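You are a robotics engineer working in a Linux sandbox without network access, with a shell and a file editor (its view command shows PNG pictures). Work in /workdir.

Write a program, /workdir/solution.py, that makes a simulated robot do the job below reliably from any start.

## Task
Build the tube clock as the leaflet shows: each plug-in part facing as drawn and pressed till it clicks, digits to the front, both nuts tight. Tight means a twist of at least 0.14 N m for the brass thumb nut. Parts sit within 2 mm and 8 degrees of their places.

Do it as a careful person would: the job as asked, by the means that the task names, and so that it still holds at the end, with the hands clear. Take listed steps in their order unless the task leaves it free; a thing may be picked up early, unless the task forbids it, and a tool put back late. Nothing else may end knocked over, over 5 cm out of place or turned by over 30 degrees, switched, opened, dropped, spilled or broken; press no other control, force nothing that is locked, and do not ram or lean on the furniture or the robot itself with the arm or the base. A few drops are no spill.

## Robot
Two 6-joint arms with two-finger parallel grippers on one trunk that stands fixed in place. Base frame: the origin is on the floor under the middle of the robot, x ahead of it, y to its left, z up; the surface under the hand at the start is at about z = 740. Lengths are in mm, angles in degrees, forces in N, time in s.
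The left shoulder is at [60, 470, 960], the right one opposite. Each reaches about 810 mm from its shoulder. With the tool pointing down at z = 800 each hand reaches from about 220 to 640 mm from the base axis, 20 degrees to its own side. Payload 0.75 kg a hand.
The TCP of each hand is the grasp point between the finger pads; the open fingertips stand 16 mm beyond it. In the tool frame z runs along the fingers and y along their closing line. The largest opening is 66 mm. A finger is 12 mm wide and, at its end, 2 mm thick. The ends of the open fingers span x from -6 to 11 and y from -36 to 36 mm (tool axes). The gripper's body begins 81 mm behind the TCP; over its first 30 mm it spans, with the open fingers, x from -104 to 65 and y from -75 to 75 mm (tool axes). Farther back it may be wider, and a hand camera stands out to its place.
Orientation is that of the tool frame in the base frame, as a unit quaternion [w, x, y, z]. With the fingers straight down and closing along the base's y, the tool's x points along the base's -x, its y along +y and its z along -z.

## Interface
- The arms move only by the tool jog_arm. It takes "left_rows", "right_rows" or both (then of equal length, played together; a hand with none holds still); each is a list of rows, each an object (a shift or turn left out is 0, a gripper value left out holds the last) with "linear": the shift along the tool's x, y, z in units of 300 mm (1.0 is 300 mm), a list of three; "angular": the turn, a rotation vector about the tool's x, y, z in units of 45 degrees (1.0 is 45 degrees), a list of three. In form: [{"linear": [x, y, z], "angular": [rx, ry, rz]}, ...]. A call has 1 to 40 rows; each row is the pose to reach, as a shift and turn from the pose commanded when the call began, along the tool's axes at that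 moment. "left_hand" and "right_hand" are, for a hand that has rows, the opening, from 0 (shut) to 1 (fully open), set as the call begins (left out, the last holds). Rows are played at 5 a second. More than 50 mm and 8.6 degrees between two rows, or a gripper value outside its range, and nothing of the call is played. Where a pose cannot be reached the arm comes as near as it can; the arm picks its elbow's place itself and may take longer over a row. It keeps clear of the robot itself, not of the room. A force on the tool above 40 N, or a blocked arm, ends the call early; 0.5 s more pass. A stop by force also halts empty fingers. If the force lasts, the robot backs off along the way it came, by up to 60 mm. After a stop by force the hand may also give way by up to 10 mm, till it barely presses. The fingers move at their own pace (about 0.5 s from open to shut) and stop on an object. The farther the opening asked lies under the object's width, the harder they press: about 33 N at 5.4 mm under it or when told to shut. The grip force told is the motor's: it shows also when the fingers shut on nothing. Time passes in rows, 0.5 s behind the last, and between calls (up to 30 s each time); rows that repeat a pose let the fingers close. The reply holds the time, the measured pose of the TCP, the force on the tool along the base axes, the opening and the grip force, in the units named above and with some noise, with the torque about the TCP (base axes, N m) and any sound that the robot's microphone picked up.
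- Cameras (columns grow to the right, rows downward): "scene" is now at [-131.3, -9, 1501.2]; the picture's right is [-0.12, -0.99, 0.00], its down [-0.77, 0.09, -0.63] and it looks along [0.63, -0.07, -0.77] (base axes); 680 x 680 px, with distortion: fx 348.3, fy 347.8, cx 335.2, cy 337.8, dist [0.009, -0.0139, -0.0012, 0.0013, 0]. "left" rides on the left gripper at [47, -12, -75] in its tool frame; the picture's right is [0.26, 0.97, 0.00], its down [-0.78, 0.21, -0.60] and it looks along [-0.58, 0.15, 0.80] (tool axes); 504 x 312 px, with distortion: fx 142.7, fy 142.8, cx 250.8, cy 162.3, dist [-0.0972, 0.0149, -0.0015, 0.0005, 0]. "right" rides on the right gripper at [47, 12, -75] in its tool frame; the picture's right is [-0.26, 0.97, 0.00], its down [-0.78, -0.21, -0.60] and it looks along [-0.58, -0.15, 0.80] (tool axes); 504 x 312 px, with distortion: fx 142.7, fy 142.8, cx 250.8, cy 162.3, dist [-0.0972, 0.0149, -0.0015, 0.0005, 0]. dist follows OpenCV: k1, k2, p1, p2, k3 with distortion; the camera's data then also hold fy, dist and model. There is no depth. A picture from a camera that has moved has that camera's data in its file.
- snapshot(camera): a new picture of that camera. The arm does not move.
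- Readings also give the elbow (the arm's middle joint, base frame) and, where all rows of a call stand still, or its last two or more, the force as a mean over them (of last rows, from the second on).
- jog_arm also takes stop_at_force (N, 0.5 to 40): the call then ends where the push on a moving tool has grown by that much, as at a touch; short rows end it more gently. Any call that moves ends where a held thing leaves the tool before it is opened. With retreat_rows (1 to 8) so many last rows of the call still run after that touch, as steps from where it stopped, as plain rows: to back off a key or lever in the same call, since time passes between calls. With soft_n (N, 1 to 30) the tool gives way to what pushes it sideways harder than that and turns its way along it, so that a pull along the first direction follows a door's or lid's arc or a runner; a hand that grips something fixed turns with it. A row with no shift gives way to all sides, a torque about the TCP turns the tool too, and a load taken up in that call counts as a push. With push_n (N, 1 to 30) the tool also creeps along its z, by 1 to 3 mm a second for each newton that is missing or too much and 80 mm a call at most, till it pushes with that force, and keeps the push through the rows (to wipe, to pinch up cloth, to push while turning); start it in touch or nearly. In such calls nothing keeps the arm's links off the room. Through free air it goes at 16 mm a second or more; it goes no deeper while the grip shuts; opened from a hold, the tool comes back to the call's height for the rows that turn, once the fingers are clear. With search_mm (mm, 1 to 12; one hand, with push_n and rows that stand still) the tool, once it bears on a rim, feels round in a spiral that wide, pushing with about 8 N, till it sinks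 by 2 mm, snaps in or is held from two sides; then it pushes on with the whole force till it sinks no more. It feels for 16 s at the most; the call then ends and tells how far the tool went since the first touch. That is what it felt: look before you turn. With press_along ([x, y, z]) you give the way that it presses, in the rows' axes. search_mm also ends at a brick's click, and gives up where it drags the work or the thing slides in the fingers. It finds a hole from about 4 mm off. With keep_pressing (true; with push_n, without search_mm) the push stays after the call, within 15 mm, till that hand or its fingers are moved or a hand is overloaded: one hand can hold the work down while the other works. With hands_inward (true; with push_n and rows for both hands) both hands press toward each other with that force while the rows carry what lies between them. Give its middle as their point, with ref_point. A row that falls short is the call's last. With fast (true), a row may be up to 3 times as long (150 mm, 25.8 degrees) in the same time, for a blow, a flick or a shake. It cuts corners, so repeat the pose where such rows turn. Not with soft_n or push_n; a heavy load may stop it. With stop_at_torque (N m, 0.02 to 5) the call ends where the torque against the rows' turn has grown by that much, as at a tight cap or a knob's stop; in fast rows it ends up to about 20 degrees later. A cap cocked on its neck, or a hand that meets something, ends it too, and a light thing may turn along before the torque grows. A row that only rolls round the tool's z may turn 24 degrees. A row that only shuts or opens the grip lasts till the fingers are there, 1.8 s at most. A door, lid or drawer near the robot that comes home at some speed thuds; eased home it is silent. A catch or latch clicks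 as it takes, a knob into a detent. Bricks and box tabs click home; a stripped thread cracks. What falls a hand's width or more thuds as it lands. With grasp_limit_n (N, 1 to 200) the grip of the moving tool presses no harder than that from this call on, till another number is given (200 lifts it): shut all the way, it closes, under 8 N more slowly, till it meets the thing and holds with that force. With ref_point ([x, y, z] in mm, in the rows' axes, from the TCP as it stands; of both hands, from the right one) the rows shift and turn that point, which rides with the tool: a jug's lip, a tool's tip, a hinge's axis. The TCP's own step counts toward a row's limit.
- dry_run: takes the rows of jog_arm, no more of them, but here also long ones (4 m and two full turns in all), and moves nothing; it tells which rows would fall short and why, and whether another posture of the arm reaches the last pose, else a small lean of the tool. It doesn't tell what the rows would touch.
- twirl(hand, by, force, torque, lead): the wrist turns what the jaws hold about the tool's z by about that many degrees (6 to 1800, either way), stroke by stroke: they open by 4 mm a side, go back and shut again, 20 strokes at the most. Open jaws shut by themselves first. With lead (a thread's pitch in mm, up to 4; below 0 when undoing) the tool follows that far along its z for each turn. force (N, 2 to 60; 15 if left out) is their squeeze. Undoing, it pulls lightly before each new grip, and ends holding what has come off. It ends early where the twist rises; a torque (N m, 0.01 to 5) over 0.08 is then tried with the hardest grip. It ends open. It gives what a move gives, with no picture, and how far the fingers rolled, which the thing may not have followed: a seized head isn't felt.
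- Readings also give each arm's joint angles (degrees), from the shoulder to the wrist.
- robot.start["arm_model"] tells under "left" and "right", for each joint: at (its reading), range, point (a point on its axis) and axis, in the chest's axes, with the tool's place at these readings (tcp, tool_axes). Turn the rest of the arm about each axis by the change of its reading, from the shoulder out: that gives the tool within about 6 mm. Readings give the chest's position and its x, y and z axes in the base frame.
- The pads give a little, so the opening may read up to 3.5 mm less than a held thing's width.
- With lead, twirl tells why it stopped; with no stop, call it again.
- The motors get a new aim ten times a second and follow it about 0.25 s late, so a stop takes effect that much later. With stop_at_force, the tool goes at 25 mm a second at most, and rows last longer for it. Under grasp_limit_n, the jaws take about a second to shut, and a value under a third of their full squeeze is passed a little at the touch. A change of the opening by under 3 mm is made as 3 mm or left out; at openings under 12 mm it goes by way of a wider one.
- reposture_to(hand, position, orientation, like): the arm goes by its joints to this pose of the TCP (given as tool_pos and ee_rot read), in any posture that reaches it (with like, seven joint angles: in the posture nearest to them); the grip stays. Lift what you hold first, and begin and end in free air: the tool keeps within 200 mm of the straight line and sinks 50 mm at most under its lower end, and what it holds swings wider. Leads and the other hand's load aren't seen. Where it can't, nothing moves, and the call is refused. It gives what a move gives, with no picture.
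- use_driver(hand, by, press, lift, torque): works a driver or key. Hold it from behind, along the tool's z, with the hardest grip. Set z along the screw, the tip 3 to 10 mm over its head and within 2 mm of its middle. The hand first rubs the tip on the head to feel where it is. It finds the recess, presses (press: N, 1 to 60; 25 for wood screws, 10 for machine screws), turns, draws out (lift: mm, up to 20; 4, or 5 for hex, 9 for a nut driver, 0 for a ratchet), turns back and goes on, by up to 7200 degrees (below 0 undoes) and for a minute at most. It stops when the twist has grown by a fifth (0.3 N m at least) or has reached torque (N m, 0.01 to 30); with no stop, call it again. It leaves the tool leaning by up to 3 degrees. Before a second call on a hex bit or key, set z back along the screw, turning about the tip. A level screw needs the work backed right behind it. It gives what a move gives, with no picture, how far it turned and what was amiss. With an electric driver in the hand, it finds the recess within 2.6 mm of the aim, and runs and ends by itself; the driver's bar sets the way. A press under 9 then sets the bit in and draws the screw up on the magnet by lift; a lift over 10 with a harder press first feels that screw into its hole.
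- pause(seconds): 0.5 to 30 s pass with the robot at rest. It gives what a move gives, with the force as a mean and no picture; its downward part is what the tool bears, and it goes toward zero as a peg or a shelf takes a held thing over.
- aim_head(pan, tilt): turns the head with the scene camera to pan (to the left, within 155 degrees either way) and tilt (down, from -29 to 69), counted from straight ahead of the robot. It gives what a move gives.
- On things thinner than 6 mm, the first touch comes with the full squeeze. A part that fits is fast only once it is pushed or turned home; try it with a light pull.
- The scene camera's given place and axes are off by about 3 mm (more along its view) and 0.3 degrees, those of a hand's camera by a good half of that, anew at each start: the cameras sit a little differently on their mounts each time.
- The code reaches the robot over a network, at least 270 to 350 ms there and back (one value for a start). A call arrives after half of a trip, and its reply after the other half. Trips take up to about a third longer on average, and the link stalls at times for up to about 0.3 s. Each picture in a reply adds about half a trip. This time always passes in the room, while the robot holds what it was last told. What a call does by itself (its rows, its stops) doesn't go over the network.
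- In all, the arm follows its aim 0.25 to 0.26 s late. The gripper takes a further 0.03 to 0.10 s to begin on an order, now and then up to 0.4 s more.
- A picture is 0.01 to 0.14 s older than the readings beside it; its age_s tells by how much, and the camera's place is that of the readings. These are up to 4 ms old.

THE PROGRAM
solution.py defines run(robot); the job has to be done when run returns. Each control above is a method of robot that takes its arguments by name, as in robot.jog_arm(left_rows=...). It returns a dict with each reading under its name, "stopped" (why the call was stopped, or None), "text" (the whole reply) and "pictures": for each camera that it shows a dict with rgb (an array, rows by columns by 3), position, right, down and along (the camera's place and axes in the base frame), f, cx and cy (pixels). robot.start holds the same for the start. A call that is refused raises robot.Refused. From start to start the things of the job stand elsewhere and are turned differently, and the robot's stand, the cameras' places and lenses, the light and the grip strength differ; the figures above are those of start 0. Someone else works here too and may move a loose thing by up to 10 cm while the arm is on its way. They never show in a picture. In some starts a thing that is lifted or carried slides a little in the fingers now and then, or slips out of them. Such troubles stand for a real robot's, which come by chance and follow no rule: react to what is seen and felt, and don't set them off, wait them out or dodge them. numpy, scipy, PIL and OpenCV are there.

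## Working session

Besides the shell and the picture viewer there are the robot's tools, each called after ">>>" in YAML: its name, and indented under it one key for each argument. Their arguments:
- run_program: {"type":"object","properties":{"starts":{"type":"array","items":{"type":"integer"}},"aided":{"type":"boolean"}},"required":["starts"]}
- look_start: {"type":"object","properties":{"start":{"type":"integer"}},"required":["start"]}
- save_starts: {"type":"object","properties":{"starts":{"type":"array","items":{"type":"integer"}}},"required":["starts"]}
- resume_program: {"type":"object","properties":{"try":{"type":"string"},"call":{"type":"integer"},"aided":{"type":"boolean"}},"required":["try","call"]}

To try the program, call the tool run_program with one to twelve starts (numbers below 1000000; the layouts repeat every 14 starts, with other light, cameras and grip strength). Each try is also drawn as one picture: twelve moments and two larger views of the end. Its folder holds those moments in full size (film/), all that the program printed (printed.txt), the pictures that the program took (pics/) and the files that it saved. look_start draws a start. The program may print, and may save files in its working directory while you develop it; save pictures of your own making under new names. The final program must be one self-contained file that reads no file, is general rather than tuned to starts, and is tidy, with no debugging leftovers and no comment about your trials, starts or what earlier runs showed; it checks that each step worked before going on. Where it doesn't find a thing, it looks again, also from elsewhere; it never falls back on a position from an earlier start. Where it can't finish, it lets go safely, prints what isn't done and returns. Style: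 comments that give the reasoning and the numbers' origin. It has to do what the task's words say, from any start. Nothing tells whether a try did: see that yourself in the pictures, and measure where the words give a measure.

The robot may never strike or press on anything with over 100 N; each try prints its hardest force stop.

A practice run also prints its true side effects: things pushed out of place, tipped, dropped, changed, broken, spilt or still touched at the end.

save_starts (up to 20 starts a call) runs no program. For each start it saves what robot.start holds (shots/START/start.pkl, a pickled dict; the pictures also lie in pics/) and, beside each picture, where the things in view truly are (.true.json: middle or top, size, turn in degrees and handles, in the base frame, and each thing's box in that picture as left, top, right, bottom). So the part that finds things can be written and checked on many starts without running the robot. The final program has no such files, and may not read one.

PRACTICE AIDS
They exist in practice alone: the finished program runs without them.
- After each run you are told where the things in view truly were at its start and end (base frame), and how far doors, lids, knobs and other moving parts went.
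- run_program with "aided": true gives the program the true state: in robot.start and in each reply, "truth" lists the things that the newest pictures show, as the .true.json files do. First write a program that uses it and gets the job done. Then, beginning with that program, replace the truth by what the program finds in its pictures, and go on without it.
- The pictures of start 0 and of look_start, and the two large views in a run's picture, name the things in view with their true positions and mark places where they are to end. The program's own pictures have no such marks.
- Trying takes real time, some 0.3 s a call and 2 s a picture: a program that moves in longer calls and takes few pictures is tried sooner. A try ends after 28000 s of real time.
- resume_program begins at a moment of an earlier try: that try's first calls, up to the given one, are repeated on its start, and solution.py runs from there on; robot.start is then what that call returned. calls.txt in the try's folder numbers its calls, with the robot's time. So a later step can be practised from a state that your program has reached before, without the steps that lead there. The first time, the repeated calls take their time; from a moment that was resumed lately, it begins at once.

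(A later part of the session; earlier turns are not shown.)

>>> run_program:
  starts: [100,93,90,97,74,75,77,78,80,82]

```text
start 100: the program ran to its end; ended at 2507 s after 1025 calls; force stops 0; side effects: none; picture: runs/073_start100/film.png
truly, at the start (base frame, mm): clock base middle [379.0, 91.0, 764.0], turned 174.0 degrees; gold cover plate middle [632.0, 31.0, 753.0], turned -77.0 degrees; black sleeve middle [499.0, -94.0, 749.0], turned 99.0 degrees; black sleeve middle [668.0, -220.0, 749.0], turned 145.0 degrees; controller chip middle [476.0, -176.0, 744.0], turned 81.0 degrees; red power module middle [540.0, -108.0, 748.0], turned 18.0 degrees; blue timer module middle [285.0, -76.0, 746.0], turned -132.0 degrees; brass thumb nut middle [530.0, -187.0, 746.0], turned 118.0 degrees; brass thumb nut middle [618.0, -185.0, 746.0], turned -106.0 degrees; digit tube middle [526.0, 293.0, 778.0], turned -45.0 degrees; digit tube middle [554.0, 256.0, 778.0], turned -67.0 degrees; digit tube middle [581.0, 219.0, 778.0], turned -28.0 degrees; digit tube middle [568.0, 324.0, 778.0], turned -58.0 degrees; digit tube middle [595.0, 287.0, 778.0], turned -41.0 degrees; digit tube middle [623.0, 250.0, 778.0], turned -81.0 degrees; keypad case middle [518.0, -580.0, 756.0], turned -90.0 degrees
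truly, at the end (base frame, mm): clock base middle [292.0, -12.0, 764.0], turned -97.0 degrees; gold cover plate middle [292.0, -11.0, 778.0], turned -96.0 degrees; black sleeve middle [285.0, -108.0, 767.0], turned 150.0 degrees; brass thumb nut middle [285.0, -108.0, 786.0], turned 118.0 degrees; brass thumb nut middle [307.0, 84.0, 786.0], turned -91.0 degrees; digit tube middle [277.0, -23.0, 791.0], turned -96.0 degrees; digit tube middle [279.0, 3.0, 791.0], turned -97.0 degrees; digit tube middle [283.0, 38.0, 791.0], turned -96.0 degrees; digit tube middle [286.0, 63.0, 791.0], turned -97.0 degrees; digit tube middle [273.0, -58.0, 791.0], turned -96.0 degrees; digit tube middle [270.0, -84.0, 791.0], turned -97.0 degrees; key switch middle [483.0, -455.0, 748.0], turned -86.0 degrees; key switch middle [483.0, -403.0, 748.0], turned -97.0 degrees; key switch middle [483.0, -351.0, 748.0], turned -81.0 degrees; green solder spool middle [542.0, 490.0, 754.0], turned -75.0 degrees; key switch middle [545.0, -455.0, 748.0], turned -93.0 degrees
chip: in place
red module: in place
blue module: in place
buzzer: in place
sleeve: in place
sleeve: in place
plate: in place
nut: in place
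nut: in place
nut: tight at 0.2 N m
nut: tight at 0.2 N m
tube: in place
tube: in place
tube: in place
tube: in place
tube: in place
tube: in place
tube: 1 degrees from the front
tube: 3 degrees from the front
tube: 1 degrees from the front
tube: 2 degrees from the front
tube: 1 degrees from the front
tube: 1 degrees from the front
The clock is built.

start 93: the program ran to its end; ended at 2481 s after 1017 calls; force stops 0; side effects: none; picture: runs/073_start93/film.png
truly, at the start (base frame, mm): clock base middle [319.0, -158.0, 764.0], turned -97.0 degrees; gold cover plate middle [591.0, 47.0, 753.0], turned -91.0 degrees; black sleeve middle [444.0, -260.0, 749.0], turned -166.0 degrees; black sleeve middle [409.0, -56.0, 749.0], turned -157.0 degrees; controller chip middle [451.0, 43.0, 744.0], turned 74.0 degrees; red power module middle [472.0, -114.0, 748.0], turned -15.0 degrees; blue timer module middle [653.0, -416.0, 746.0], turned 104.0 degrees; brass thumb nut middle [563.0, -255.0, 746.0], turned -18.0 degrees; brass thumb nut middle [659.0, -135.0, 746.0], turned -87.0 degrees; digit tube middle [400.0, 260.0, 778.0], turned -77.0 degrees; digit tube middle [404.0, 214.0, 778.0], turned -99.0 degrees; digit tube middle [408.0, 168.0, 778.0], turned -60.0 degrees; digit tube middle [451.0, 264.0, 778.0], turned -90.0 degrees; digit tube middle [456.0, 219.0, 778.0], turned -73.0 degrees; digit tube middle [460.0, 173.0, 778.0], turned -113.0 degrees; key switch middle [483.0, -451.0, 748.0], turned -81.0 degrees
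truly, at the end (base frame, mm): clock base middle [296.0, -17.0, 764.0], turned -97.0 degrees; gold cover plate middle [296.0, -18.0, 778.0], turned -96.0 degrees; black sleeve middle [289.0, -114.0, 767.0], turned -133.0 degrees; brass thumb nut middle [289.0, -114.0, 786.0], turned -16.0 degrees; brass thumb nut middle [311.0, 78.0, 786.0], turned -57.0 degrees; digit tube middle [291.0, 58.0, 791.0], turned -97.0 degrees; digit tube middle [288.0, 32.0, 791.0], turned -98.0 degrees; digit tube middle [281.0, -29.0, 791.0], turned -95.0 degrees; digit tube middle [284.0, -3.0, 791.0], turned -97.0 degrees; digit tube middle [277.0, -64.0, 791.0], turned -98.0 degrees; digit tube middle [274.0, -89.0, 791.0], turned -98.0 degrees; key switch middle [483.0, -451.0, 748.0], turned -81.0 degrees; key switch middle [483.0, -503.0, 748.0], turned -97.0 degrees; key switch middle [483.0, -555.0, 748.0], turned -86.0 degrees; green solder spool middle [542.0, 390.0, 754.0], turned -75.0 degrees; tube rack middle [430.0, 217.0, 748.0], turned -84.0 degrees
chip: in place
red module: in place
blue module: in place
buzzer: in place
sleeve: in place
sleeve: in place
plate: in place
nut: in place
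nut: in place
nut: tight at 0.2 N m
nut: tight at 0.2 N m
tube: in place
tube: in place
tube: in place
tube: in place
tube: in place
tube: in place
tube: 2 degrees from the front
tube: 2 degrees from the front
tube: 2 degrees from the front
tube: 2 degrees from the front
tube: 3 degrees from the front
tube: 1 degrees from the front
The clock is built.

start 90: the program ran to its end; ended at 2695 s after 1137 calls; force stops 0; side effects: none; picture: runs/073_start90/film.png
truly, at the start (base frame, mm): clock base middle [513.0, 69.0, 764.0], turned -96.0 degrees; gold cover plate middle [632.0, 96.0, 753.0], turned -96.0 degrees; black sleeve middle [415.0, -185.0, 749.0], turned 15.0 degrees; black sleeve middle [362.0, -196.0, 749.0], turned -161.0 degrees; controller chip middle [353.0, 21.0, 744.0], turned 77.0 degrees; red power module middle [514.0, -91.0, 748.0], turned 116.0 degrees; blue timer module middle [438.0, -74.0, 746.0], turned -103.0 degrees; round buzzer middle [390.0, -40.0, 746.0], turned 162.0 degrees; brass thumb nut middle [571.0, -205.0, 746.0], turned -110.0 degrees; brass thumb nut middle [654.0, -165.0, 746.0], turned -142.0 degrees; digit tube middle [462.0, 353.0, 778.0], turned -99.0 degrees; digit tube middle [448.0, 309.0, 778.0], turned -121.0 degrees; digit tube middle [435.0, 265.0, 778.0], turned -82.0 degrees; digit tube middle [511.0, 338.0, 778.0], turned -112.0 degrees; digit tube middle [498.0, 294.0, 778.0], turned -95.0 degrees; digit tube middle [485.0, 250.0, 778.0], turned -135.0 degrees
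truly, at the end (base frame, mm): clock base middle [294.0, -55.0, 764.0], turned -73.0 degrees; gold cover plate middle [295.0, -55.0, 778.0], turned -73.0 degrees; black sleeve middle [327.0, -146.0, 767.0], turned 61.0 degrees; brass thumb nut middle [270.0, 39.0, 786.0], turned -89.0 degrees; brass thumb nut middle [326.0, -146.0, 786.0], turned -148.0 degrees; digit tube middle [277.0, -46.0, 791.0], turned -76.0 degrees; digit tube middle [267.0, -13.0, 791.0], turned -75.0 degrees; digit tube middle [260.0, 12.0, 791.0], turned -72.0 degrees; digit tube middle [302.0, -129.0, 791.0], turned -74.0 degrees; digit tube middle [295.0, -105.0, 791.0], turned -72.0 degrees; digit tube middle [285.0, -71.0, 791.0], turned -74.0 degrees; key switch middle [483.0, -403.0, 748.0], turned -97.0 degrees; key switch middle [483.0, -455.0, 748.0], turned -86.0 degrees; key switch middle [483.0, -351.0, 748.0], turned -81.0 degrees; tube rack middle [474.0, 315.0, 748.0], turned -104.0 degrees; green solder spool middle [542.0, 490.0, 754.0], turned -75.0 degrees
chip: in place
red module: in place
blue module: in place
buzzer: in place
sleeve: in place
sleeve: in place
plate: in place
nut: in place
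nut: in place
nut: tight at 0.2 N m
nut: tight at 0.2 N m
tube: in place
tube: in place
tube: in place
tube: in place
tube: in place
tube: in place
tube: 1 degrees from the front
tube: 1 degrees from the front
tube: 3 degrees from the front
tube: 0 degrees from the front
tube: 2 degrees from the front
tube: 2 degrees from the front
The clock is built.

start 97: the program ran to its end; ended at 2548 s after 1111 calls; force stops 0; side effects: none; picture: runs/073_start97/film.png
truly, at the start (base frame, mm): clock base middle [321.0, 82.0, 764.0], turned 69.0 degrees; gold cover plate middle [585.0, 39.0, 753.0], turned -69.0 degrees; black sleeve middle [308.0, -77.0, 749.0], turned -14.0 degrees; black sleeve middle [460.0, -87.0, 749.0], turned 94.0 degrees; controller chip middle [612.0, -195.0, 744.0], turned 129.0 degrees; red power module middle [718.0, -222.0, 748.0], turned -106.0 degrees; blue timer module middle [547.0, -266.0, 746.0], turned -115.0 degrees; round buzzer middle [431.0, 99.0, 746.0], turned -1.0 degrees; brass thumb nut middle [578.0, -108.0, 746.0], turned 135.0 degrees; brass thumb nut middle [619.0, -287.0, 746.0], turned -160.0 degrees; digit tube middle [615.0, 320.0, 778.0], turned -106.0 degrees; digit tube middle [597.0, 278.0, 778.0], turned -128.0 degrees; digit tube middle [578.0, 236.0, 778.0], turned -89.0 degrees; digit tube middle [663.0, 299.0, 778.0], turned -119.0 degrees; digit tube middle [644.0, 257.0, 778.0], turned -102.0 degrees; digit tube middle [626.0, 215.0, 778.0], turned -142.0 degrees
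truly, at the end (base frame, mm): clock base middle [295.0, -15.0, 764.0], turned -98.0 degrees; gold cover plate middle [295.0, -15.0, 778.0], turned -98.0 degrees; black sleeve middle [285.0, -111.0, 767.0], turned 102.0 degrees; brass thumb nut middle [313.0, 81.0, 786.0], turned 131.0 degrees; brass thumb nut middle [285.0, -111.0, 786.0], turned -132.0 degrees; digit tube middle [280.0, -25.0, 791.0], turned -99.0 degrees; digit tube middle [288.0, 35.0, 791.0], turned -99.0 degrees; digit tube middle [292.0, 61.0, 791.0], turned -98.0 degrees; digit tube middle [275.0, -60.0, 791.0], turned -99.0 degrees; digit tube middle [271.0, -86.0, 791.0], turned -98.0 degrees; digit tube middle [283.0, 0.0, 791.0], turned -99.0 degrees; key switch middle [483.0, -403.0, 748.0], turned -97.0 degrees; key switch middle [483.0, -455.0, 748.0], turned -86.0 degrees; key switch middle [483.0, -351.0, 748.0], turned -81.0 degrees; key switch middle [545.0, -403.0, 748.0], turned -84.0 degrees; key switch middle [545.0, -455.0, 748.0], turned -93.0 degrees
chip: in place
red module: in place
blue module: in place
buzzer: in place
sleeve: in place
sleeve: in place
plate: in place
nut: in place
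nut: in place
nut: tight at 0.2 N m
nut: tight at 0.2 N m
tube: in place
tube: in place
tube: in place
tube: in place
tube: in place
tube: in place
tube: 1 degrees from the front
tube: 1 degrees from the front
tube: 0 degrees from the front
tube: 1 degrees from the front
tube: 0 degrees from the front
tube: 1 degrees from the front
The clock is built.

start 74: the program ran to its end; ended at 2607 s after 1083 calls; force stops 0; side effects: none; picture: runs/073_start74/film.png
truly, at the start (base frame, mm): clock base middle [343.0, -11.0, 764.0], turned -47.0 degrees; gold cover plate middle [585.0, -96.0, 753.0], turned -102.0 degrees; black sleeve middle [486.0, 45.0, 749.0], turned 128.0 degrees; black sleeve middle [488.0, -126.0, 749.0], turned 14.0 degrees; controller chip middle [473.0, -290.0, 744.0], turned -166.0 degrees; red power module middle [631.0, -372.0, 748.0], turned 3.0 degrees; blue timer module middle [489.0, -165.0, 746.0], turned 68.0 degrees; round buzzer middle [335.0, -241.0, 746.0], turned -146.0 degrees; brass thumb nut middle [561.0, -244.0, 746.0], turned 4.0 degrees; digit tube middle [362.0, 228.0, 778.0], turned -58.0 degrees; digit tube middle [381.0, 186.0, 778.0], turned -80.0 degrees; digit tube middle [400.0, 144.0, 778.0], turned -41.0 degrees; digit tube middle [410.0, 249.0, 778.0], turned -71.0 degrees; digit tube middle [428.0, 207.0, 778.0], turned -54.0 degrees; digit tube middle [447.0, 165.0, 778.0], turned -94.0 degrees; tube rack middle [405.0, 196.0, 748.0], turned -66.0 degrees
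truly, at the end (base frame, mm): clock base middle [303.0, -16.0, 764.0], turned -99.0 degrees; gold cover plate middle [303.0, -16.0, 778.0], turned -99.0 degrees; black sleeve middle [292.0, -113.0, 767.0], turned 35.0 degrees; brass thumb nut middle [291.0, -113.0, 786.0], turned 3.0 degrees; brass thumb nut middle [323.0, 79.0, 786.0], turned 53.0 degrees; digit tube middle [282.0, -62.0, 791.0], turned -99.0 degrees; digit tube middle [277.0, -87.0, 791.0], turned -100.0 degrees; digit tube middle [287.0, -27.0, 791.0], turned -99.0 degrees; digit tube middle [292.0, -1.0, 791.0], turned -100.0 degrees; digit tube middle [297.0, 33.0, 791.0], turned -96.0 degrees; digit tube middle [302.0, 59.0, 791.0], turned -100.0 degrees; key switch middle [483.0, -451.0, 748.0], turned -81.0 degrees; key switch middle [483.0, -503.0, 748.0], turned -97.0 degrees; key switch middle [483.0, -555.0, 748.0], turned -86.0 degrees; green solder spool middle [542.0, 390.0, 754.0], turned -75.0 degrees; key switch middle [545.0, -451.0, 748.0], turned -100.0 degrees
chip: in place
red module: in place
blue module: in place
buzzer: in place
sleeve: in place
sleeve: in place
plate: in place
nut: in place
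nut: in place
nut: tight at 0.2 N m
nut: tight at 0.2 N m
tube: in place
tube: in place
tube: in place
tube: in place
tube: in place
tube: in place
tube: 0 degrees from the front
tube: 1 degrees from the front
tube: 2 degrees from the front
tube: 2 degrees from the front
tube: 4 degrees from the front
tube: 1 degrees from the front
The clock is built.

start 75: the program ran to its end; ended at 2480 s after 1058 calls; force stops 0; side effects: none; picture: runs/073_start75/film.png
truly, at the start (base frame, mm): clock base middle [381.0, -23.0, 764.0], turned -128.0 degrees; gold cover plate middle [590.0, -56.0, 753.0], turned -125.0 degrees; black sleeve middle [598.0, -293.0, 749.0], turned 41.0 degrees; black sleeve middle [364.0, -167.0, 749.0], turned 25.0 degrees; controller chip middle [604.0, -338.0, 744.0], turned -71.0 degrees; red power module middle [290.0, -180.0, 748.0], turned -41.0 degrees; blue timer module middle [423.0, -166.0, 746.0], turned 158.0 degrees; round buzzer middle [415.0, -336.0, 746.0], turned 66.0 degrees; brass thumb nut middle [512.0, -305.0, 746.0], turned -75.0 degrees; brass thumb nut middle [554.0, -211.0, 746.0], turned -55.0 degrees; digit tube middle [548.0, 200.0, 778.0], turned -71.0 degrees; digit tube middle [557.0, 155.0, 778.0], turned -93.0 degrees; digit tube middle [566.0, 110.0, 778.0], turned -54.0 degrees; digit tube middle [600.0, 210.0, 778.0], turned -84.0 degrees; digit tube middle [608.0, 165.0, 778.0], turned -67.0 degrees; digit tube middle [617.0, 119.0, 778.0], turned -107.0 degrees
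truly, at the end (base frame, mm): clock base middle [299.0, -17.0, 764.0], turned -95.0 degrees; gold cover plate middle [299.0, -18.0, 778.0], turned -95.0 degrees; black sleeve middle [295.0, -115.0, 767.0], turned 51.0 degrees; brass thumb nut middle [295.0, -114.0, 786.0], turned -57.0 degrees; brass thumb nut middle [312.0, 79.0, 786.0], turned -40.0 degrees; digit tube middle [289.0, 32.0, 791.0], turned -94.0 degrees; digit tube middle [292.0, 58.0, 791.0], turned -95.0 degrees; digit tube middle [279.0, -90.0, 791.0], turned -94.0 degrees; digit tube middle [281.0, -64.0, 791.0], turned -95.0 degrees; digit tube middle [286.0, -3.0, 791.0], turned -95.0 degrees; digit tube middle [284.0, -29.0, 791.0], turned -96.0 degrees; key switch middle [483.0, -451.0, 748.0], turned -81.0 degrees; key switch middle [483.0, -503.0, 748.0], turned -97.0 degrees; key switch middle [483.0, -555.0, 748.0], turned -86.0 degrees; green solder spool middle [542.0, 390.0, 754.0], turned -75.0 degrees; key switch middle [545.0, -451.0, 748.0], turned -100.0 degrees
truly, parts that move: brown shipping carton right bottom flap turns from 90 (shut) to 0 (open) degrees: -0 at the start, -0 to -0 on the way, -0 at the end; brown shipping carton back bottom flap turns from 90 (shut) to 0 (open) degrees: 0 at the start, 0 to 0 on the way, 0 at the end
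chip: in place
red module: in place
blue module: in place
Trouble: the buzzer is not where it was.
buzzer: in place
sleeve: in place
sleeve: in place
plate: in place
nut: in place
nut: in place
nut: tight at 0.2 N m
nut: tight at 0.2 N m
tube: in place
Trouble: the tube does not go into its place.
tube: in place
tube: in place
tube: in place
tube: in place
tube: in place
tube: 2 degrees from the front
tube: 2 degrees from the front
tube: 3 degrees from the front
tube: 1 degrees from the front
tube: 1 degrees from the front
tube: 1 degrees from the front
The clock is built.

start 77: the program ran to its end; ended at 1556 s after 659 calls; force stops 0; side effects: none; picture: runs/073_start77/film.png
truly, at the start (base frame, mm): clock base middle [349.0, -84.0, 764.0], turned 102.0 degrees; gold cover plate middle [659.0, 88.0, 753.0], turned -99.0 degrees; black sleeve middle [519.0, -86.0, 749.0], turned -143.0 degrees; black sleeve middle [679.0, -136.0, 749.0], turned 83.0 degrees; controller chip middle [676.0, -337.0, 744.0], turned 146.0 degrees; red power module middle [494.0, -353.0, 748.0], turned 171.0 degrees; blue timer module middle [519.0, -42.0, 746.0], turned -141.0 degrees; round buzzer middle [726.0, -267.0, 746.0], turned -126.0 degrees; brass thumb nut middle [629.0, -144.0, 746.0], turned -69.0 degrees; brass thumb nut middle [606.0, -244.0, 746.0], turned 77.0 degrees; digit tube middle [494.0, 302.0, 778.0], turned -73.0 degrees; digit tube middle [502.0, 256.0, 778.0], turned -95.0 degrees; digit tube middle [509.0, 211.0, 778.0], turned -56.0 degrees; digit tube middle [545.0, 310.0, 778.0], turned -86.0 degrees; digit tube middle [553.0, 265.0, 778.0], turned -69.0 degrees; digit tube middle [560.0, 219.0, 778.0], turned -109.0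 degrees
truly, at the end (base frame, mm): clock base middle [304.0, -19.0, 764.0], turned -90.0 degrees; gold cover plate middle [610.0, 96.0, 748.0], turned -102.0 degrees; black sleeve middle [307.0, 78.0, 767.0], turned -121.0 degrees; black sleeve middle [309.0, -116.0, 767.0], turned 82.0 degrees; controller chip middle [320.0, 36.0, 762.0], turned -89.0 degrees; red power module middle [320.0, -17.0, 766.0], turned -89.0 degrees; blue timer module middle [321.0, -59.0, 764.0], turned -89.0 degrees; round buzzer middle [321.0, -89.0, 764.0], turned -96.0 degrees; brass thumb nut middle [629.0, -144.0, 746.0], turned -69.0 degrees; brass thumb nut middle [606.0, -244.0, 746.0], turned 77.0 degrees; digit tube middle [494.0, 302.0, 778.0], turned -73.0 degrees; digit tube middle [502.0, 256.0, 778.0], turned -95.0 degrees; digit tube middle [509.0, 211.0, 778.0], turned -56.0 degrees; digit tube middle [545.0, 310.0, 778.0], turned -86.0 degrees; digit tube middle [553.0, 265.0, 778.0], turned -69.0 degrees; digit tube middle [560.0, 219.0, 778.0], turned -109.0 degrees
chip: in place
red module: in place
blue module: in place
buzzer: in place
sleeve: in place
sleeve: in place
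Trouble: the plate is no longer in the hand.
Trouble: the plate is not where it was.
Trouble: the plate is not where it was.
Trouble: the plate is not where it was.
Trouble: the plate is not where it was.
Trouble: the plate is not where it was.
Trouble: the plate is not where it was.
Trouble: the plate is not where it was.
Trouble: the plate is not where it was.
Trouble: the plate is not where it was.
Trouble: the plate is not where it was.
Trouble: the plate is not where it was.
Trouble: the plate is not where it was.
Trouble: the plate is not where it was.
Trouble: the plate is not where it was.
Trouble: the plate is not where it was.
Trouble: the plate is not where it was.
Trouble: the plate is not where it was.
Trouble: the plate is not where it was.
Trouble: the plate is not where it was.
Not done: 1 x plate, 2 x nut, 6 x tube.

start 78: the program ran to its end; ended at 2584 s after 1066 calls; force stops 0; side effects: none; picture: runs/073_start78/film.png
truly, at the start (base frame, mm): clock base middle [379.0, 67.0, 764.0], turned 136.0 degrees; gold cover plate middle [645.0, 97.0, 753.0], turned -86.0 degrees; black sleeve middle [570.0, 21.0, 749.0], turned -92.0 degrees; black sleeve middle [429.0, -204.0, 749.0], turned -80.0 degrees; controller chip middle [511.0, -177.0, 744.0], turned -98.0 degrees; red power module middle [649.0, -163.0, 748.0], turned -78.0 degrees; round buzzer middle [485.0, -128.0, 746.0], turned -98.0 degrees; brass thumb nut middle [577.0, -116.0, 746.0], turned -53.0 degrees; brass thumb nut middle [594.0, -201.0, 746.0], turned -108.0 degrees; digit tube middle [427.0, 348.0, 778.0], turned -97.0 degrees; digit tube middle [415.0, 303.0, 778.0], turned -119.0 degrees; digit tube middle [403.0, 259.0, 778.0], turned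 -80.0 degrees; digit tube middle [477.0, 334.0, 778.0], turned -110.0 degrees; digit tube middle [466.0, 290.0, 778.0], turned -93.0 degrees; digit tube middle [454.0, 245.0, 778.0], turned -133.0 degrees; tube rack middle [440.0, 297.0, 748.0], turned -105.0 degrees
truly, at the end (base frame, mm): clock base middle [290.0, -20.0, 764.0], turned -94.0 degrees; gold cover plate middle [291.0, -20.0, 778.0], turned -94.0 degrees; black sleeve middle [287.0, -117.0, 767.0], turned -55.0 degrees; brass thumb nut middle [302.0, 76.0, 786.0], turned -51.0 degrees; brass thumb nut middle [287.0, -117.0, 786.0], turned -107.0 degrees; digit tube middle [277.0, -6.0, 791.0], turned -95.0 degrees; digit tube middle [280.0, 29.0, 791.0], turned -94.0 degrees; digit tube middle [282.0, 55.0, 791.0], turned -94.0 degrees; digit tube middle [271.0, -93.0, 791.0], turned -95.0 degrees; digit tube middle [273.0, -67.0, 791.0], turned -94.0 degrees; digit tube middle [275.0, -32.0, 791.0], turned -95.0 degrees; key switch middle [483.0, -403.0, 748.0], turned -97.0 degrees; key switch middle [483.0, -455.0, 748.0], turned -86.0 degrees; key switch middle [483.0, -351.0, 748.0], turned -81.0 degrees; tube rack middle [440.0, 297.0, 748.0], turned -105.0 degrees; key switch middle [545.0, -403.0, 748.0], turned -84.0 degrees
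chip: in place
red module: in place
blue module: in place
buzzer: in place
sleeve: in place
sleeve: in place
plate: in place
nut: in place
nut: in place
nut: tight at 0.2 N m
nut: tight at 0.2 N m
tube: in place
tube: in place
tube: in place
tube: in place
tube: in place
tube: in place
tube: 2 degrees from the front
tube: 1 degrees from the front
tube: 0 degrees from the front
tube: 0 degrees from the front
tube: 0 degrees from the front
tube: 1 degrees from the front
The clock is built.

start 80: the program ran to its end; ended at 2420 s after 982 calls; force stops 0; side effects: none; picture: runs/073_start80/film.png
truly, at the start (base frame, mm): clock base middle [515.0, 89.0, 764.0], turned -93.0 degrees; gold cover plate middle [633.0, 127.0, 753.0], turned -92.0 degrees; black sleeve middle [569.0, -48.0, 749.0], turned -155.0 degrees; black sleeve middle [535.0, -247.0, 749.0], turned 159.0 degrees; controller chip middle [435.0, -60.0, 744.0], turned 177.0 degrees; red power module middle [424.0, 182.0, 748.0], turned 124.0 degrees; blue timer module middle [471.0, -113.0, 746.0], turned 34.0 degrees; round buzzer middle [414.0, 70.0, 746.0], turned -42.0 degrees; brass thumb nut middle [575.0, -144.0, 746.0], turned 15.0 degrees; brass thumb nut middle [606.0, -206.0, 746.0], turned 125.0 degrees; digit tube middle [436.0, 350.0, 778.0], turned -84.0 degrees; digit tube middle [434.0, 304.0, 778.0], turned -106.0 degrees; digit tube middle [432.0, 258.0, 778.0], turned -67.0 degrees; digit tube middle [488.0, 348.0, 778.0], turned -97.0 degrees; digit tube middle [486.0, 302.0, 778.0], turned -80.0 degrees; digit tube middle [484.0, 256.0, 778.0], turned -120.0 degrees
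truly, at the end (base frame, mm): clock base middle [307.0, 2.0, 764.0], turned -104.0 degrees; gold cover plate middle [307.0, 1.0, 778.0], turned -103.0 degrees; black sleeve middle [288.0, -93.0, 767.0], turned 178.0 degrees; brass thumb nut middle [288.0, -94.0, 786.0], turned 9.0 degrees; brass thumb nut middle [334.0, 95.0, 786.0], turned 140.0 degrees; digit tube middle [311.0, 77.0, 791.0], turned -104.0 degrees; digit tube middle [276.0, -67.0, 791.0], turned -103.0 degrees; digit tube middle [283.0, -42.0, 791.0], turned -104.0 degrees; digit tube middle [297.0, 17.0, 791.0], turned -104.0 degrees; digit tube middle [291.0, -8.0, 791.0], turned -104.0 degrees; digit tube middle [305.0, 51.0, 791.0], turned -104.0 degrees; key switch middle [483.0, -455.0, 748.0], turned -86.0 degrees; key switch middle [483.0, -403.0, 748.0], turned -97.0 degrees; key switch middle [483.0, -351.0, 748.0], turned -81.0 degrees; tube rack middle [462.0, 302.0, 748.0], turned -92.0 degrees; key switch middle [545.0, -455.0, 748.0], turned -93.0 degrees
truly, parts that move: brown shipping carton right bottom flap turns from 90 (shut) to 0 (open) degrees: -0 at the start, -0 to -0 on the way, -0 at the end
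chip: in place
red module: in place
blue module: in place
buzzer: in place
sleeve: in place
sleeve: in place
plate: in place
nut: in place
Trouble: the nut is not where it was.
nut: in place
nut: tight at 0.2 N m
nut: tight at 0.2 N m
tube: in place
tube: in place
tube: in place
tube: in place
tube: in place
tube: in place
tube: 1 degrees from the front
tube: 1 degrees from the front
tube: 2 degrees from the front
tube: 1 degrees from the front
tube: 0 degrees from the front
tube: 1 degrees from the front
The clock is built.

start 82: the program ran to its end; ended at 2478 s after 1015 calls; force stops 0; side effects: none; picture: runs/073_start82/film.png
truly, at the start (base frame, mm): clock base middle [495.0, -213.0, 764.0], turned 0.0 degrees; gold cover plate middle [553.0, -33.0, 753.0], turned -68.0 degrees; black sleeve middle [498.0, -318.0, 749.0], turned 147.0 degrees; black sleeve middle [753.0, -316.0, 749.0], turned -13.0 degrees; controller chip middle [320.0, -29.0, 744.0], turned 56.0 degrees; red power module middle [552.0, -288.0, 748.0], turned 177.0 degrees; blue timer module middle [340.0, -85.0, 746.0], turned 169.0 degrees; round buzzer middle [364.0, 17.0, 746.0], turned -117.0 degrees; brass thumb nut middle [646.0, -210.0, 746.0], turned -124.0 degrees; brass thumb nut middle [606.0, -328.0, 746.0], turned 39.0 degrees; digit tube middle [450.0, 196.0, 778.0], turned -44.0 degrees; digit tube middle [479.0, 160.0, 778.0], turned -66.0 degrees; digit tube middle [507.0, 124.0, 778.0], turned -27.0 degrees; digit tube middle [491.0, 229.0, 778.0], turned -57.0 degrees; digit tube middle [519.0, 192.0, 778.0], turned -40.0 degrees; digit tube middle [548.0, 156.0, 778.0], turned -80.0 degrees
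truly, at the end (base frame, mm): clock base middle [296.0, -25.0, 764.0], turned -94.0 degrees; gold cover plate middle [296.0, -25.0, 778.0], turned -94.0 degrees; black sleeve middle [293.0, -122.0, 767.0], turned -169.0 degrees; brass thumb nut middle [306.0, 72.0, 786.0], turned -108.0 degrees; brass thumb nut middle [293.0, -122.0, 786.0], turned 63.0 degrees; digit tube middle [281.0, -37.0, 791.0], turned -93.0 degrees; digit tube middle [283.0, -11.0, 791.0], turned -94.0 degrees; digit tube middle [287.0, 50.0, 791.0], turned -95.0 degrees; digit tube middle [285.0, 24.0, 791.0], turned -92.0 degrees; digit tube middle [279.0, -72.0, 791.0], turned -94.0 degrees; digit tube middle [277.0, -98.0, 791.0], turned -92.0 degrees; key switch middle [483.0, -451.0, 748.0], turned -81.0 degrees; key switch middle [483.0, -503.0, 748.0], turned -97.0 degrees; key switch middle [483.0, -555.0, 748.0], turned -86.0 degrees; green solder spool middle [542.0, 390.0, 754.0], turned -75.0 degrees; key switch middle [545.0, -451.0, 748.0], turned -100.0 degrees
chip: in place
red module: in place
blue module: in place
buzzer: in place
sleeve: in place
sleeve: in place
plate: in place
nut: in place
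nut: in place
nut: tight at 0.2 N m
nut: tight at 0.2 N m
tube: in place
tube: in place
tube: in place
tube: in place
tube: in place
tube: in place
tube: 1 degrees from the front
tube: 1 degrees from the front
tube: 1 degrees from the front
tube: 3 degrees from the front
tube: 1 degrees from the front
tube: 2 degrees from the front
The clock is built.
```

```bash
cd /workdir; cmp solution.py dev/clean_073.py && echo same; ls runs/073_start77 | head; ls runs/073_start77/pics | wc -l; tail -5 runs/073_start77/calls.txt; cat dev/m6.py
```

```text
same
calls.txt
film
film.png
pics
printed.txt
solution.py
288
655 1543.3 s jog_arm
656 1543.7 s snapshot
657 1547.7 s jog_arm
658 1550.6 s jog_arm
659 1555.6 s jog_arm
from chk import *
d='/workdir/runs/'+sys.argv[1]; lo,hi=int(sys.argv[2]),int(sys.argv[3])
F=[f for f in pics(d) if lo<=int(os.path.basename(f).split('_')[0])<=hi]
for f in F:
    c=campose(get(f,False)); print(os.path.basename(f)[:-4],'' if 'scene' in f else c[:3,3].round().astype(int),end=' | ')
if len(sys.argv)>4: F=[f for f in F if os.path.basename(f).split('_')[0].lstrip('0') in sys.argv[4:]]
F=F[:20]
ims=[get(f)['rgb'] for f in F]
ims=[up(i[250:480,200:580],1.0) if i.shape[0]>600 else up(i,.75) for i in ims]
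sheet(ims,4,'/workdir/v/a.png',[os.path.basename(f) for f in F])
```

View /workdir/runs/073_start77/film.png

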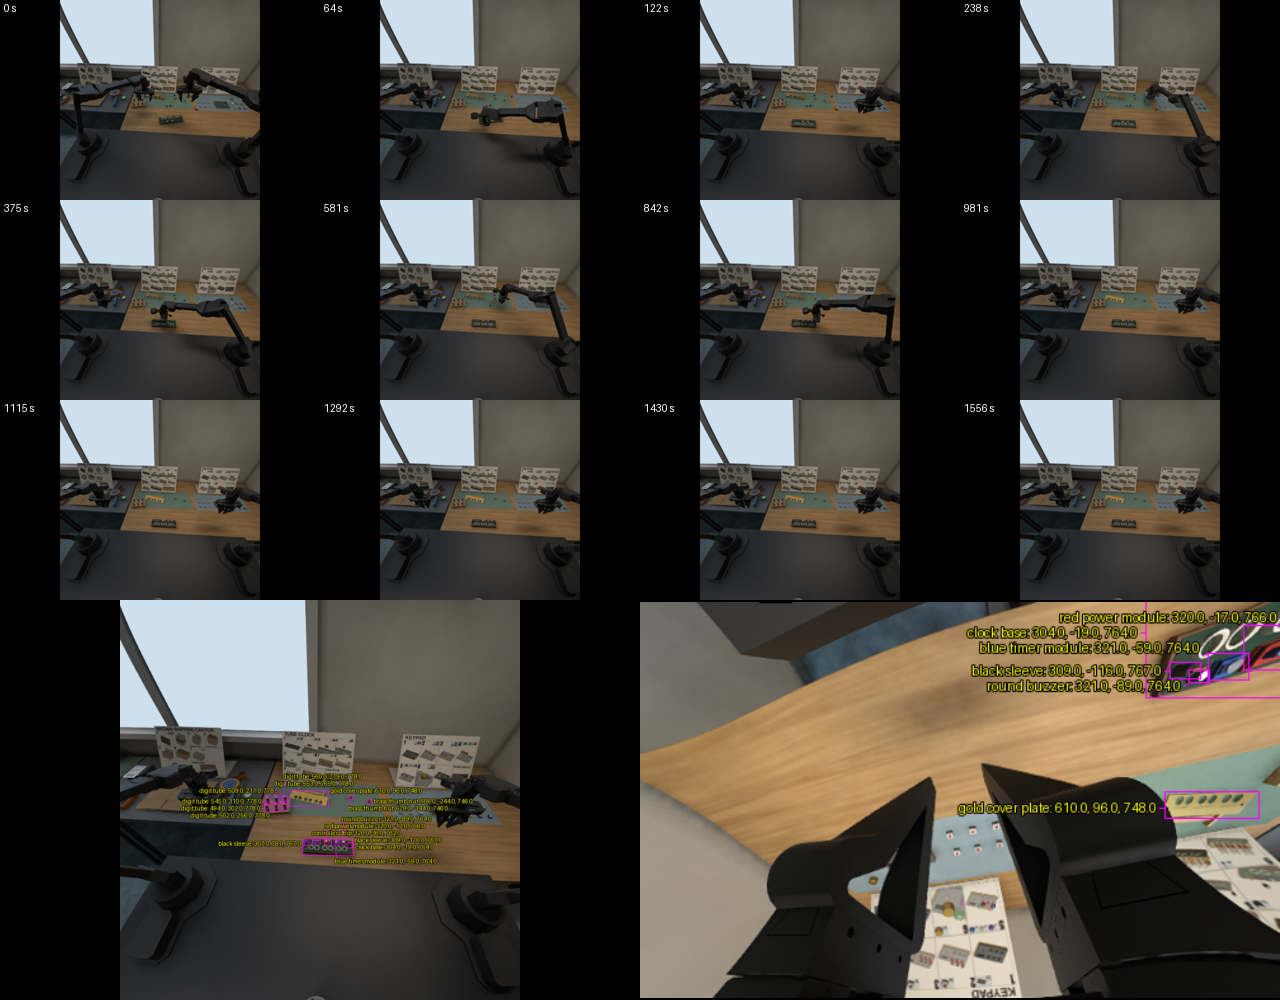

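```bash
cd /workdir/dev; export OMP_NUM_THREADS=1; (python chk2.py 073 > /tmp/chk2.out 2>&1; cp ../v/a.png ../v/mods073.png) & 
cd /workdir; awk '{print $1, $2, $4}' runs/073_start77/calls.txt | sed -n '370,470p' | tr '\n' ';'; echo; ls runs/073_start77/pics | grep png | sed -n '75,144p' | tr '\n' ' '; grep -n "plate" src/*.py | head -120
```

```text
370 809.7 jog_arm;371 810.0 snapshot;372 812.5 jog_arm;373 812.9 snapshot;374 815.0 jog_arm;375 818.3 jog_arm;376 820.4 jog_arm;377 822.1 jog_arm;378 823.8 jog_arm;379 825.4 jog_arm;380 825.8 snapshot;381 828.3 jog_arm;382 830.2 jog_arm;383 833.4 jog_arm;384 833.8 snapshot;385 836.5 jog_arm;386 836.8 snapshot;387 838.8 jog_arm;388 840.5 jog_arm;389 842.2 jog_arm;390 844.3 jog_arm;391 846.2 jog_arm;392 846.5 snapshot;393 849.1 jog_arm;394 851.2 jog_arm;395 853.2 jog_arm;396 855.3 jog_arm;397 857.0 jog_arm;398 858.6 jog_arm;399 860.9 jog_arm;400 863.0 jog_arm;401 866.1 jog_arm;402 870.2 jog_arm;403 875.1 jog_arm;404 876.9 jog_arm;405 877.3 snapshot;406 880.9 jog_arm;407 881.3 snapshot;408 884.3 jog_arm;409 886.0 jog_arm;410 888.1 jog_arm;411 889.8 jog_arm;412 891.4 jog_arm;413 893.1 jog_arm;414 894.8 jog_arm;415 895.2 snapshot;416 898.5 jog_arm;417 900.4 jog_arm;418 903.1 jog_arm;419 904.7 jog_arm;420 907.6 jog_arm;421 912.1 jog_arm;422 912.5 snapshot;423 918.3 jog_arm;424 922.9 jog_arm;425 924.6 jog_arm;426 924.9 snapshot;427 928.0 jog_arm;428 929.6 jog_arm;429 930.0 snapshot;430 933.8 jog_arm;431 934.1 snapshot;432 938.6 jog_arm;433 941.5 jog_arm;434 946.6 jog_arm;435 947.0 snapshot;436 952.7 jog_arm;437 957.3 jog_arm;438 959.0 jog_arm;439 959.3 snapshot;440 962.3 jog_arm;441 964.0 jog_arm;442 964.3 snapshot;443 968.1 jog_arm;444 968.4 snapshot;445 972.7 jog_arm;446 975.6 jog_arm;447 980.7 jog_arm;448 981.1 snapshot;449 987.0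 jog_arm;450 991.7 jog_arm;451 993.6 jog_arm;452 994.0 snapshot;453 997.8 jog_arm;454 999.9 jog_arm;455 1000.2 snapshot;456 1004.1 jog_arm;457 1004.4 snapshot;458 1008.4 jog_arm;459 1011.4 jog_arm;460 1016.4 jog_arm;461 1016.8 snapshot;462 1021.7 jog_arm;463 1026.4 jog_arm;464 1028.1 jog_arm;465 1028.7 snapshot;466 1031.4 jog_arm;467 1033.4 jog_arm;468 1033.8 snapshot;469 1037.2 jog_arm;470 1037.6 snapshot;
479_left.png 483_scene.png 487_left.png 490_left.png 492_left.png 496_scene.png 500_left.png 503_left.png 505_left.png 509_scene.png 513_left.png 516_left.png 518_left.png 522_scene.png 526_left.png 529_left.png 531_left.png 535_scene.png 539_left.png 542_left.png 544_left.png 548_scene.png 552_left.png 555_left.png 557_left.png 561_scene.png 565_left.png 568_left.png 570_left.png 574_scene.png 578_left.png 581_left.png 583_left.png 587_scene.png 591_left.png 594_left.png 596_left.png 600_scene.png 604_left.png 607_left.png 609_left.png 613_scene.png 617_left.png 620_left.png 622_left.png 626_scene.png 630_left.png 633_left.png 635_left.png 639_scene.png 642_left.png 645_left.png 649_scene.png 653_left.png 656_left.png 658_left.png 662_scene.png 666_left.png 669_left.png 671_left.png 675_scene.png 679_left.png 682_left.png 684_left.png 688_scene.png 691_left.png 695_scene.png 699_left.png 702_left.png 704_left.png src/10_geom.py:3:The order is the leaflet's: chip, red module, blue module, buzzer, two sleeves, cover plate, two nuts, six tubes.
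src/30_things.py:63:# On its rest the plate's holes are dark with its shadow, but for the outer ones, which show the rest's bars.
src/30_things.py:119:    Kind("plate", PLATE, (108, 29, 3), 6, rest=12.0, sketch=RESTING_PLATE),
src/30_things.py:132:# rims and of the studs' tops; of the plate's two faces; of a nut that is down and of one where its thread begins.
src/30_things.py:138:         ("sleeve", [(side * STUD_X, STUD_Y, SEATED) for side in (-1, 1)]), ("plate", [(0, -0.4, PLATE_SEAT)]),
src/40_look.py:27:    return cv2.matchTemplate(part, weights.astype(np.float32), cv2.TM_CCORR)
src/40_look.py:255:    The foot shows from 5 mm up, where its ring ends, to where the plate's edge hides it, 15.4 mm before its axis.
src/40_look.py:257:    eye, plate = (inv(frame) @ shot.camera)[:3, 3], PLATE_SEAT - SEATED
src/40_look.py:260:    top = plate + (eye[2] - plate) * (y + 15.4) / (eye[1] + 15.4)
src/40_look.py:265:    # The plate's gold has little blue in it.  The stripe is 17 degrees wide, so each place is compared with those
src/70_bench.py:48:    """The poses of the base, the rack and the plate's rest, the loose and the mounted parts, and the head camera."""
src/70_bench.py:93:        if self.rest is not None and (but is None or but.kind.name != "plate"):
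src/70_bench.py:171:    def find_plate(self, shot):
src/70_bench.py:172:        plate = self.find_large(shot, KINDS["plate"], RESTING_PLATE)
src/70_bench.py:173:        if plate is not None:
src/70_bench.py:174:            self.loose.append(Thing(KINDS["plate"], plate))
src/70_bench.py:176:                self.rest = upright(plate, TABLE)
src/70_bench.py:304:            if thing.kind.name == "plate":
src/70_bench.py:321:        if self.missing("plate"):
src/70_bench.py:322:            self.find_plate(self.bare(shot))
src/75_plan.py:22:DEEP_GRIPS = ("sleeve", "tube", "plate")
src/75_plan.py:43:def plate_grips(plate):
src/75_plan.py:46:    The bars of the plate's rest lie under its outer holes.  From behind and without a lean, the camera sees little
src/75_plan.py:47:    of the base past the plate.
src/75_plan.py:49:    low, rolls = (0.3, [0]) if plate.on_table else (-4, (0, 7, -7, 14, -14, 20, -20))
src/75_plan.py:94:    if kind.name == "plate":
src/75_plan.py:95:        return plate_grips(thing)
src/80_looking.py:97:            if name == "plate":
src/80_looking.py:98:                bench.find_plate(bench.bare(shot))
src/80_looking.py:185:            # Seen along the row, the wall of a hole in the plate can pass for its rim, 4.5 mm farther on.
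src/80_looking.py:194:        # Glare on the plate spoils the score, so a fit that stays where the base was needs less.
src/80_looking.py:237:            # The plate lies on its rest or on the table; its size in the picture tells which.
src/80_looking.py:357:        """Measures how far a mounted tube is turned from the front, by the stripe that shows under the plate."""
src/82_handling.py:32:        """How far the held part is in; the plate counts by the hole that is held up most."""
src/85_steps.py:10:PLAY = {"sleeve": 0.6, "plate": 0.45, "nut": 0.6, "tube": 0.8}
src/85_steps.py:70:        if name not in ("plate", "tube") and bench.eludes(name):
src/85_steps.py:130:        """Takes a tube through its hole in the plate and into the ring under that."""
src/85_steps.py:175:        """Lets a sleeve, the plate or a nut down over the studs.
src/85_steps.py:191:    def bed_plate(self, arm, plate):
src/85_steps.py:192:        """The plate may hang askew on a stud; a light push beside that stud lets it drop."""
src/85_steps.py:194:            holes = carry(self.see_mounted(arm, plate), plate.kind.feet)
src/85_steps.py:200:        raise Trouble("the plate does not lie flat on the sleeves")
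src/85_steps.py:210:        if name == "plate":
src/85_steps.py:211:            self.bed_plate(arm, thing)
src/85_steps.py:257:        """Turns a nut down by strokes of the wrist till it meets the plate.
src/85_steps.py:323:        elif self.astray(15) and not self.mounted("plate"):
src/85_steps.py:324:            # Someone has moved the base; once the plate is on, there is no taking it by its rings.
```

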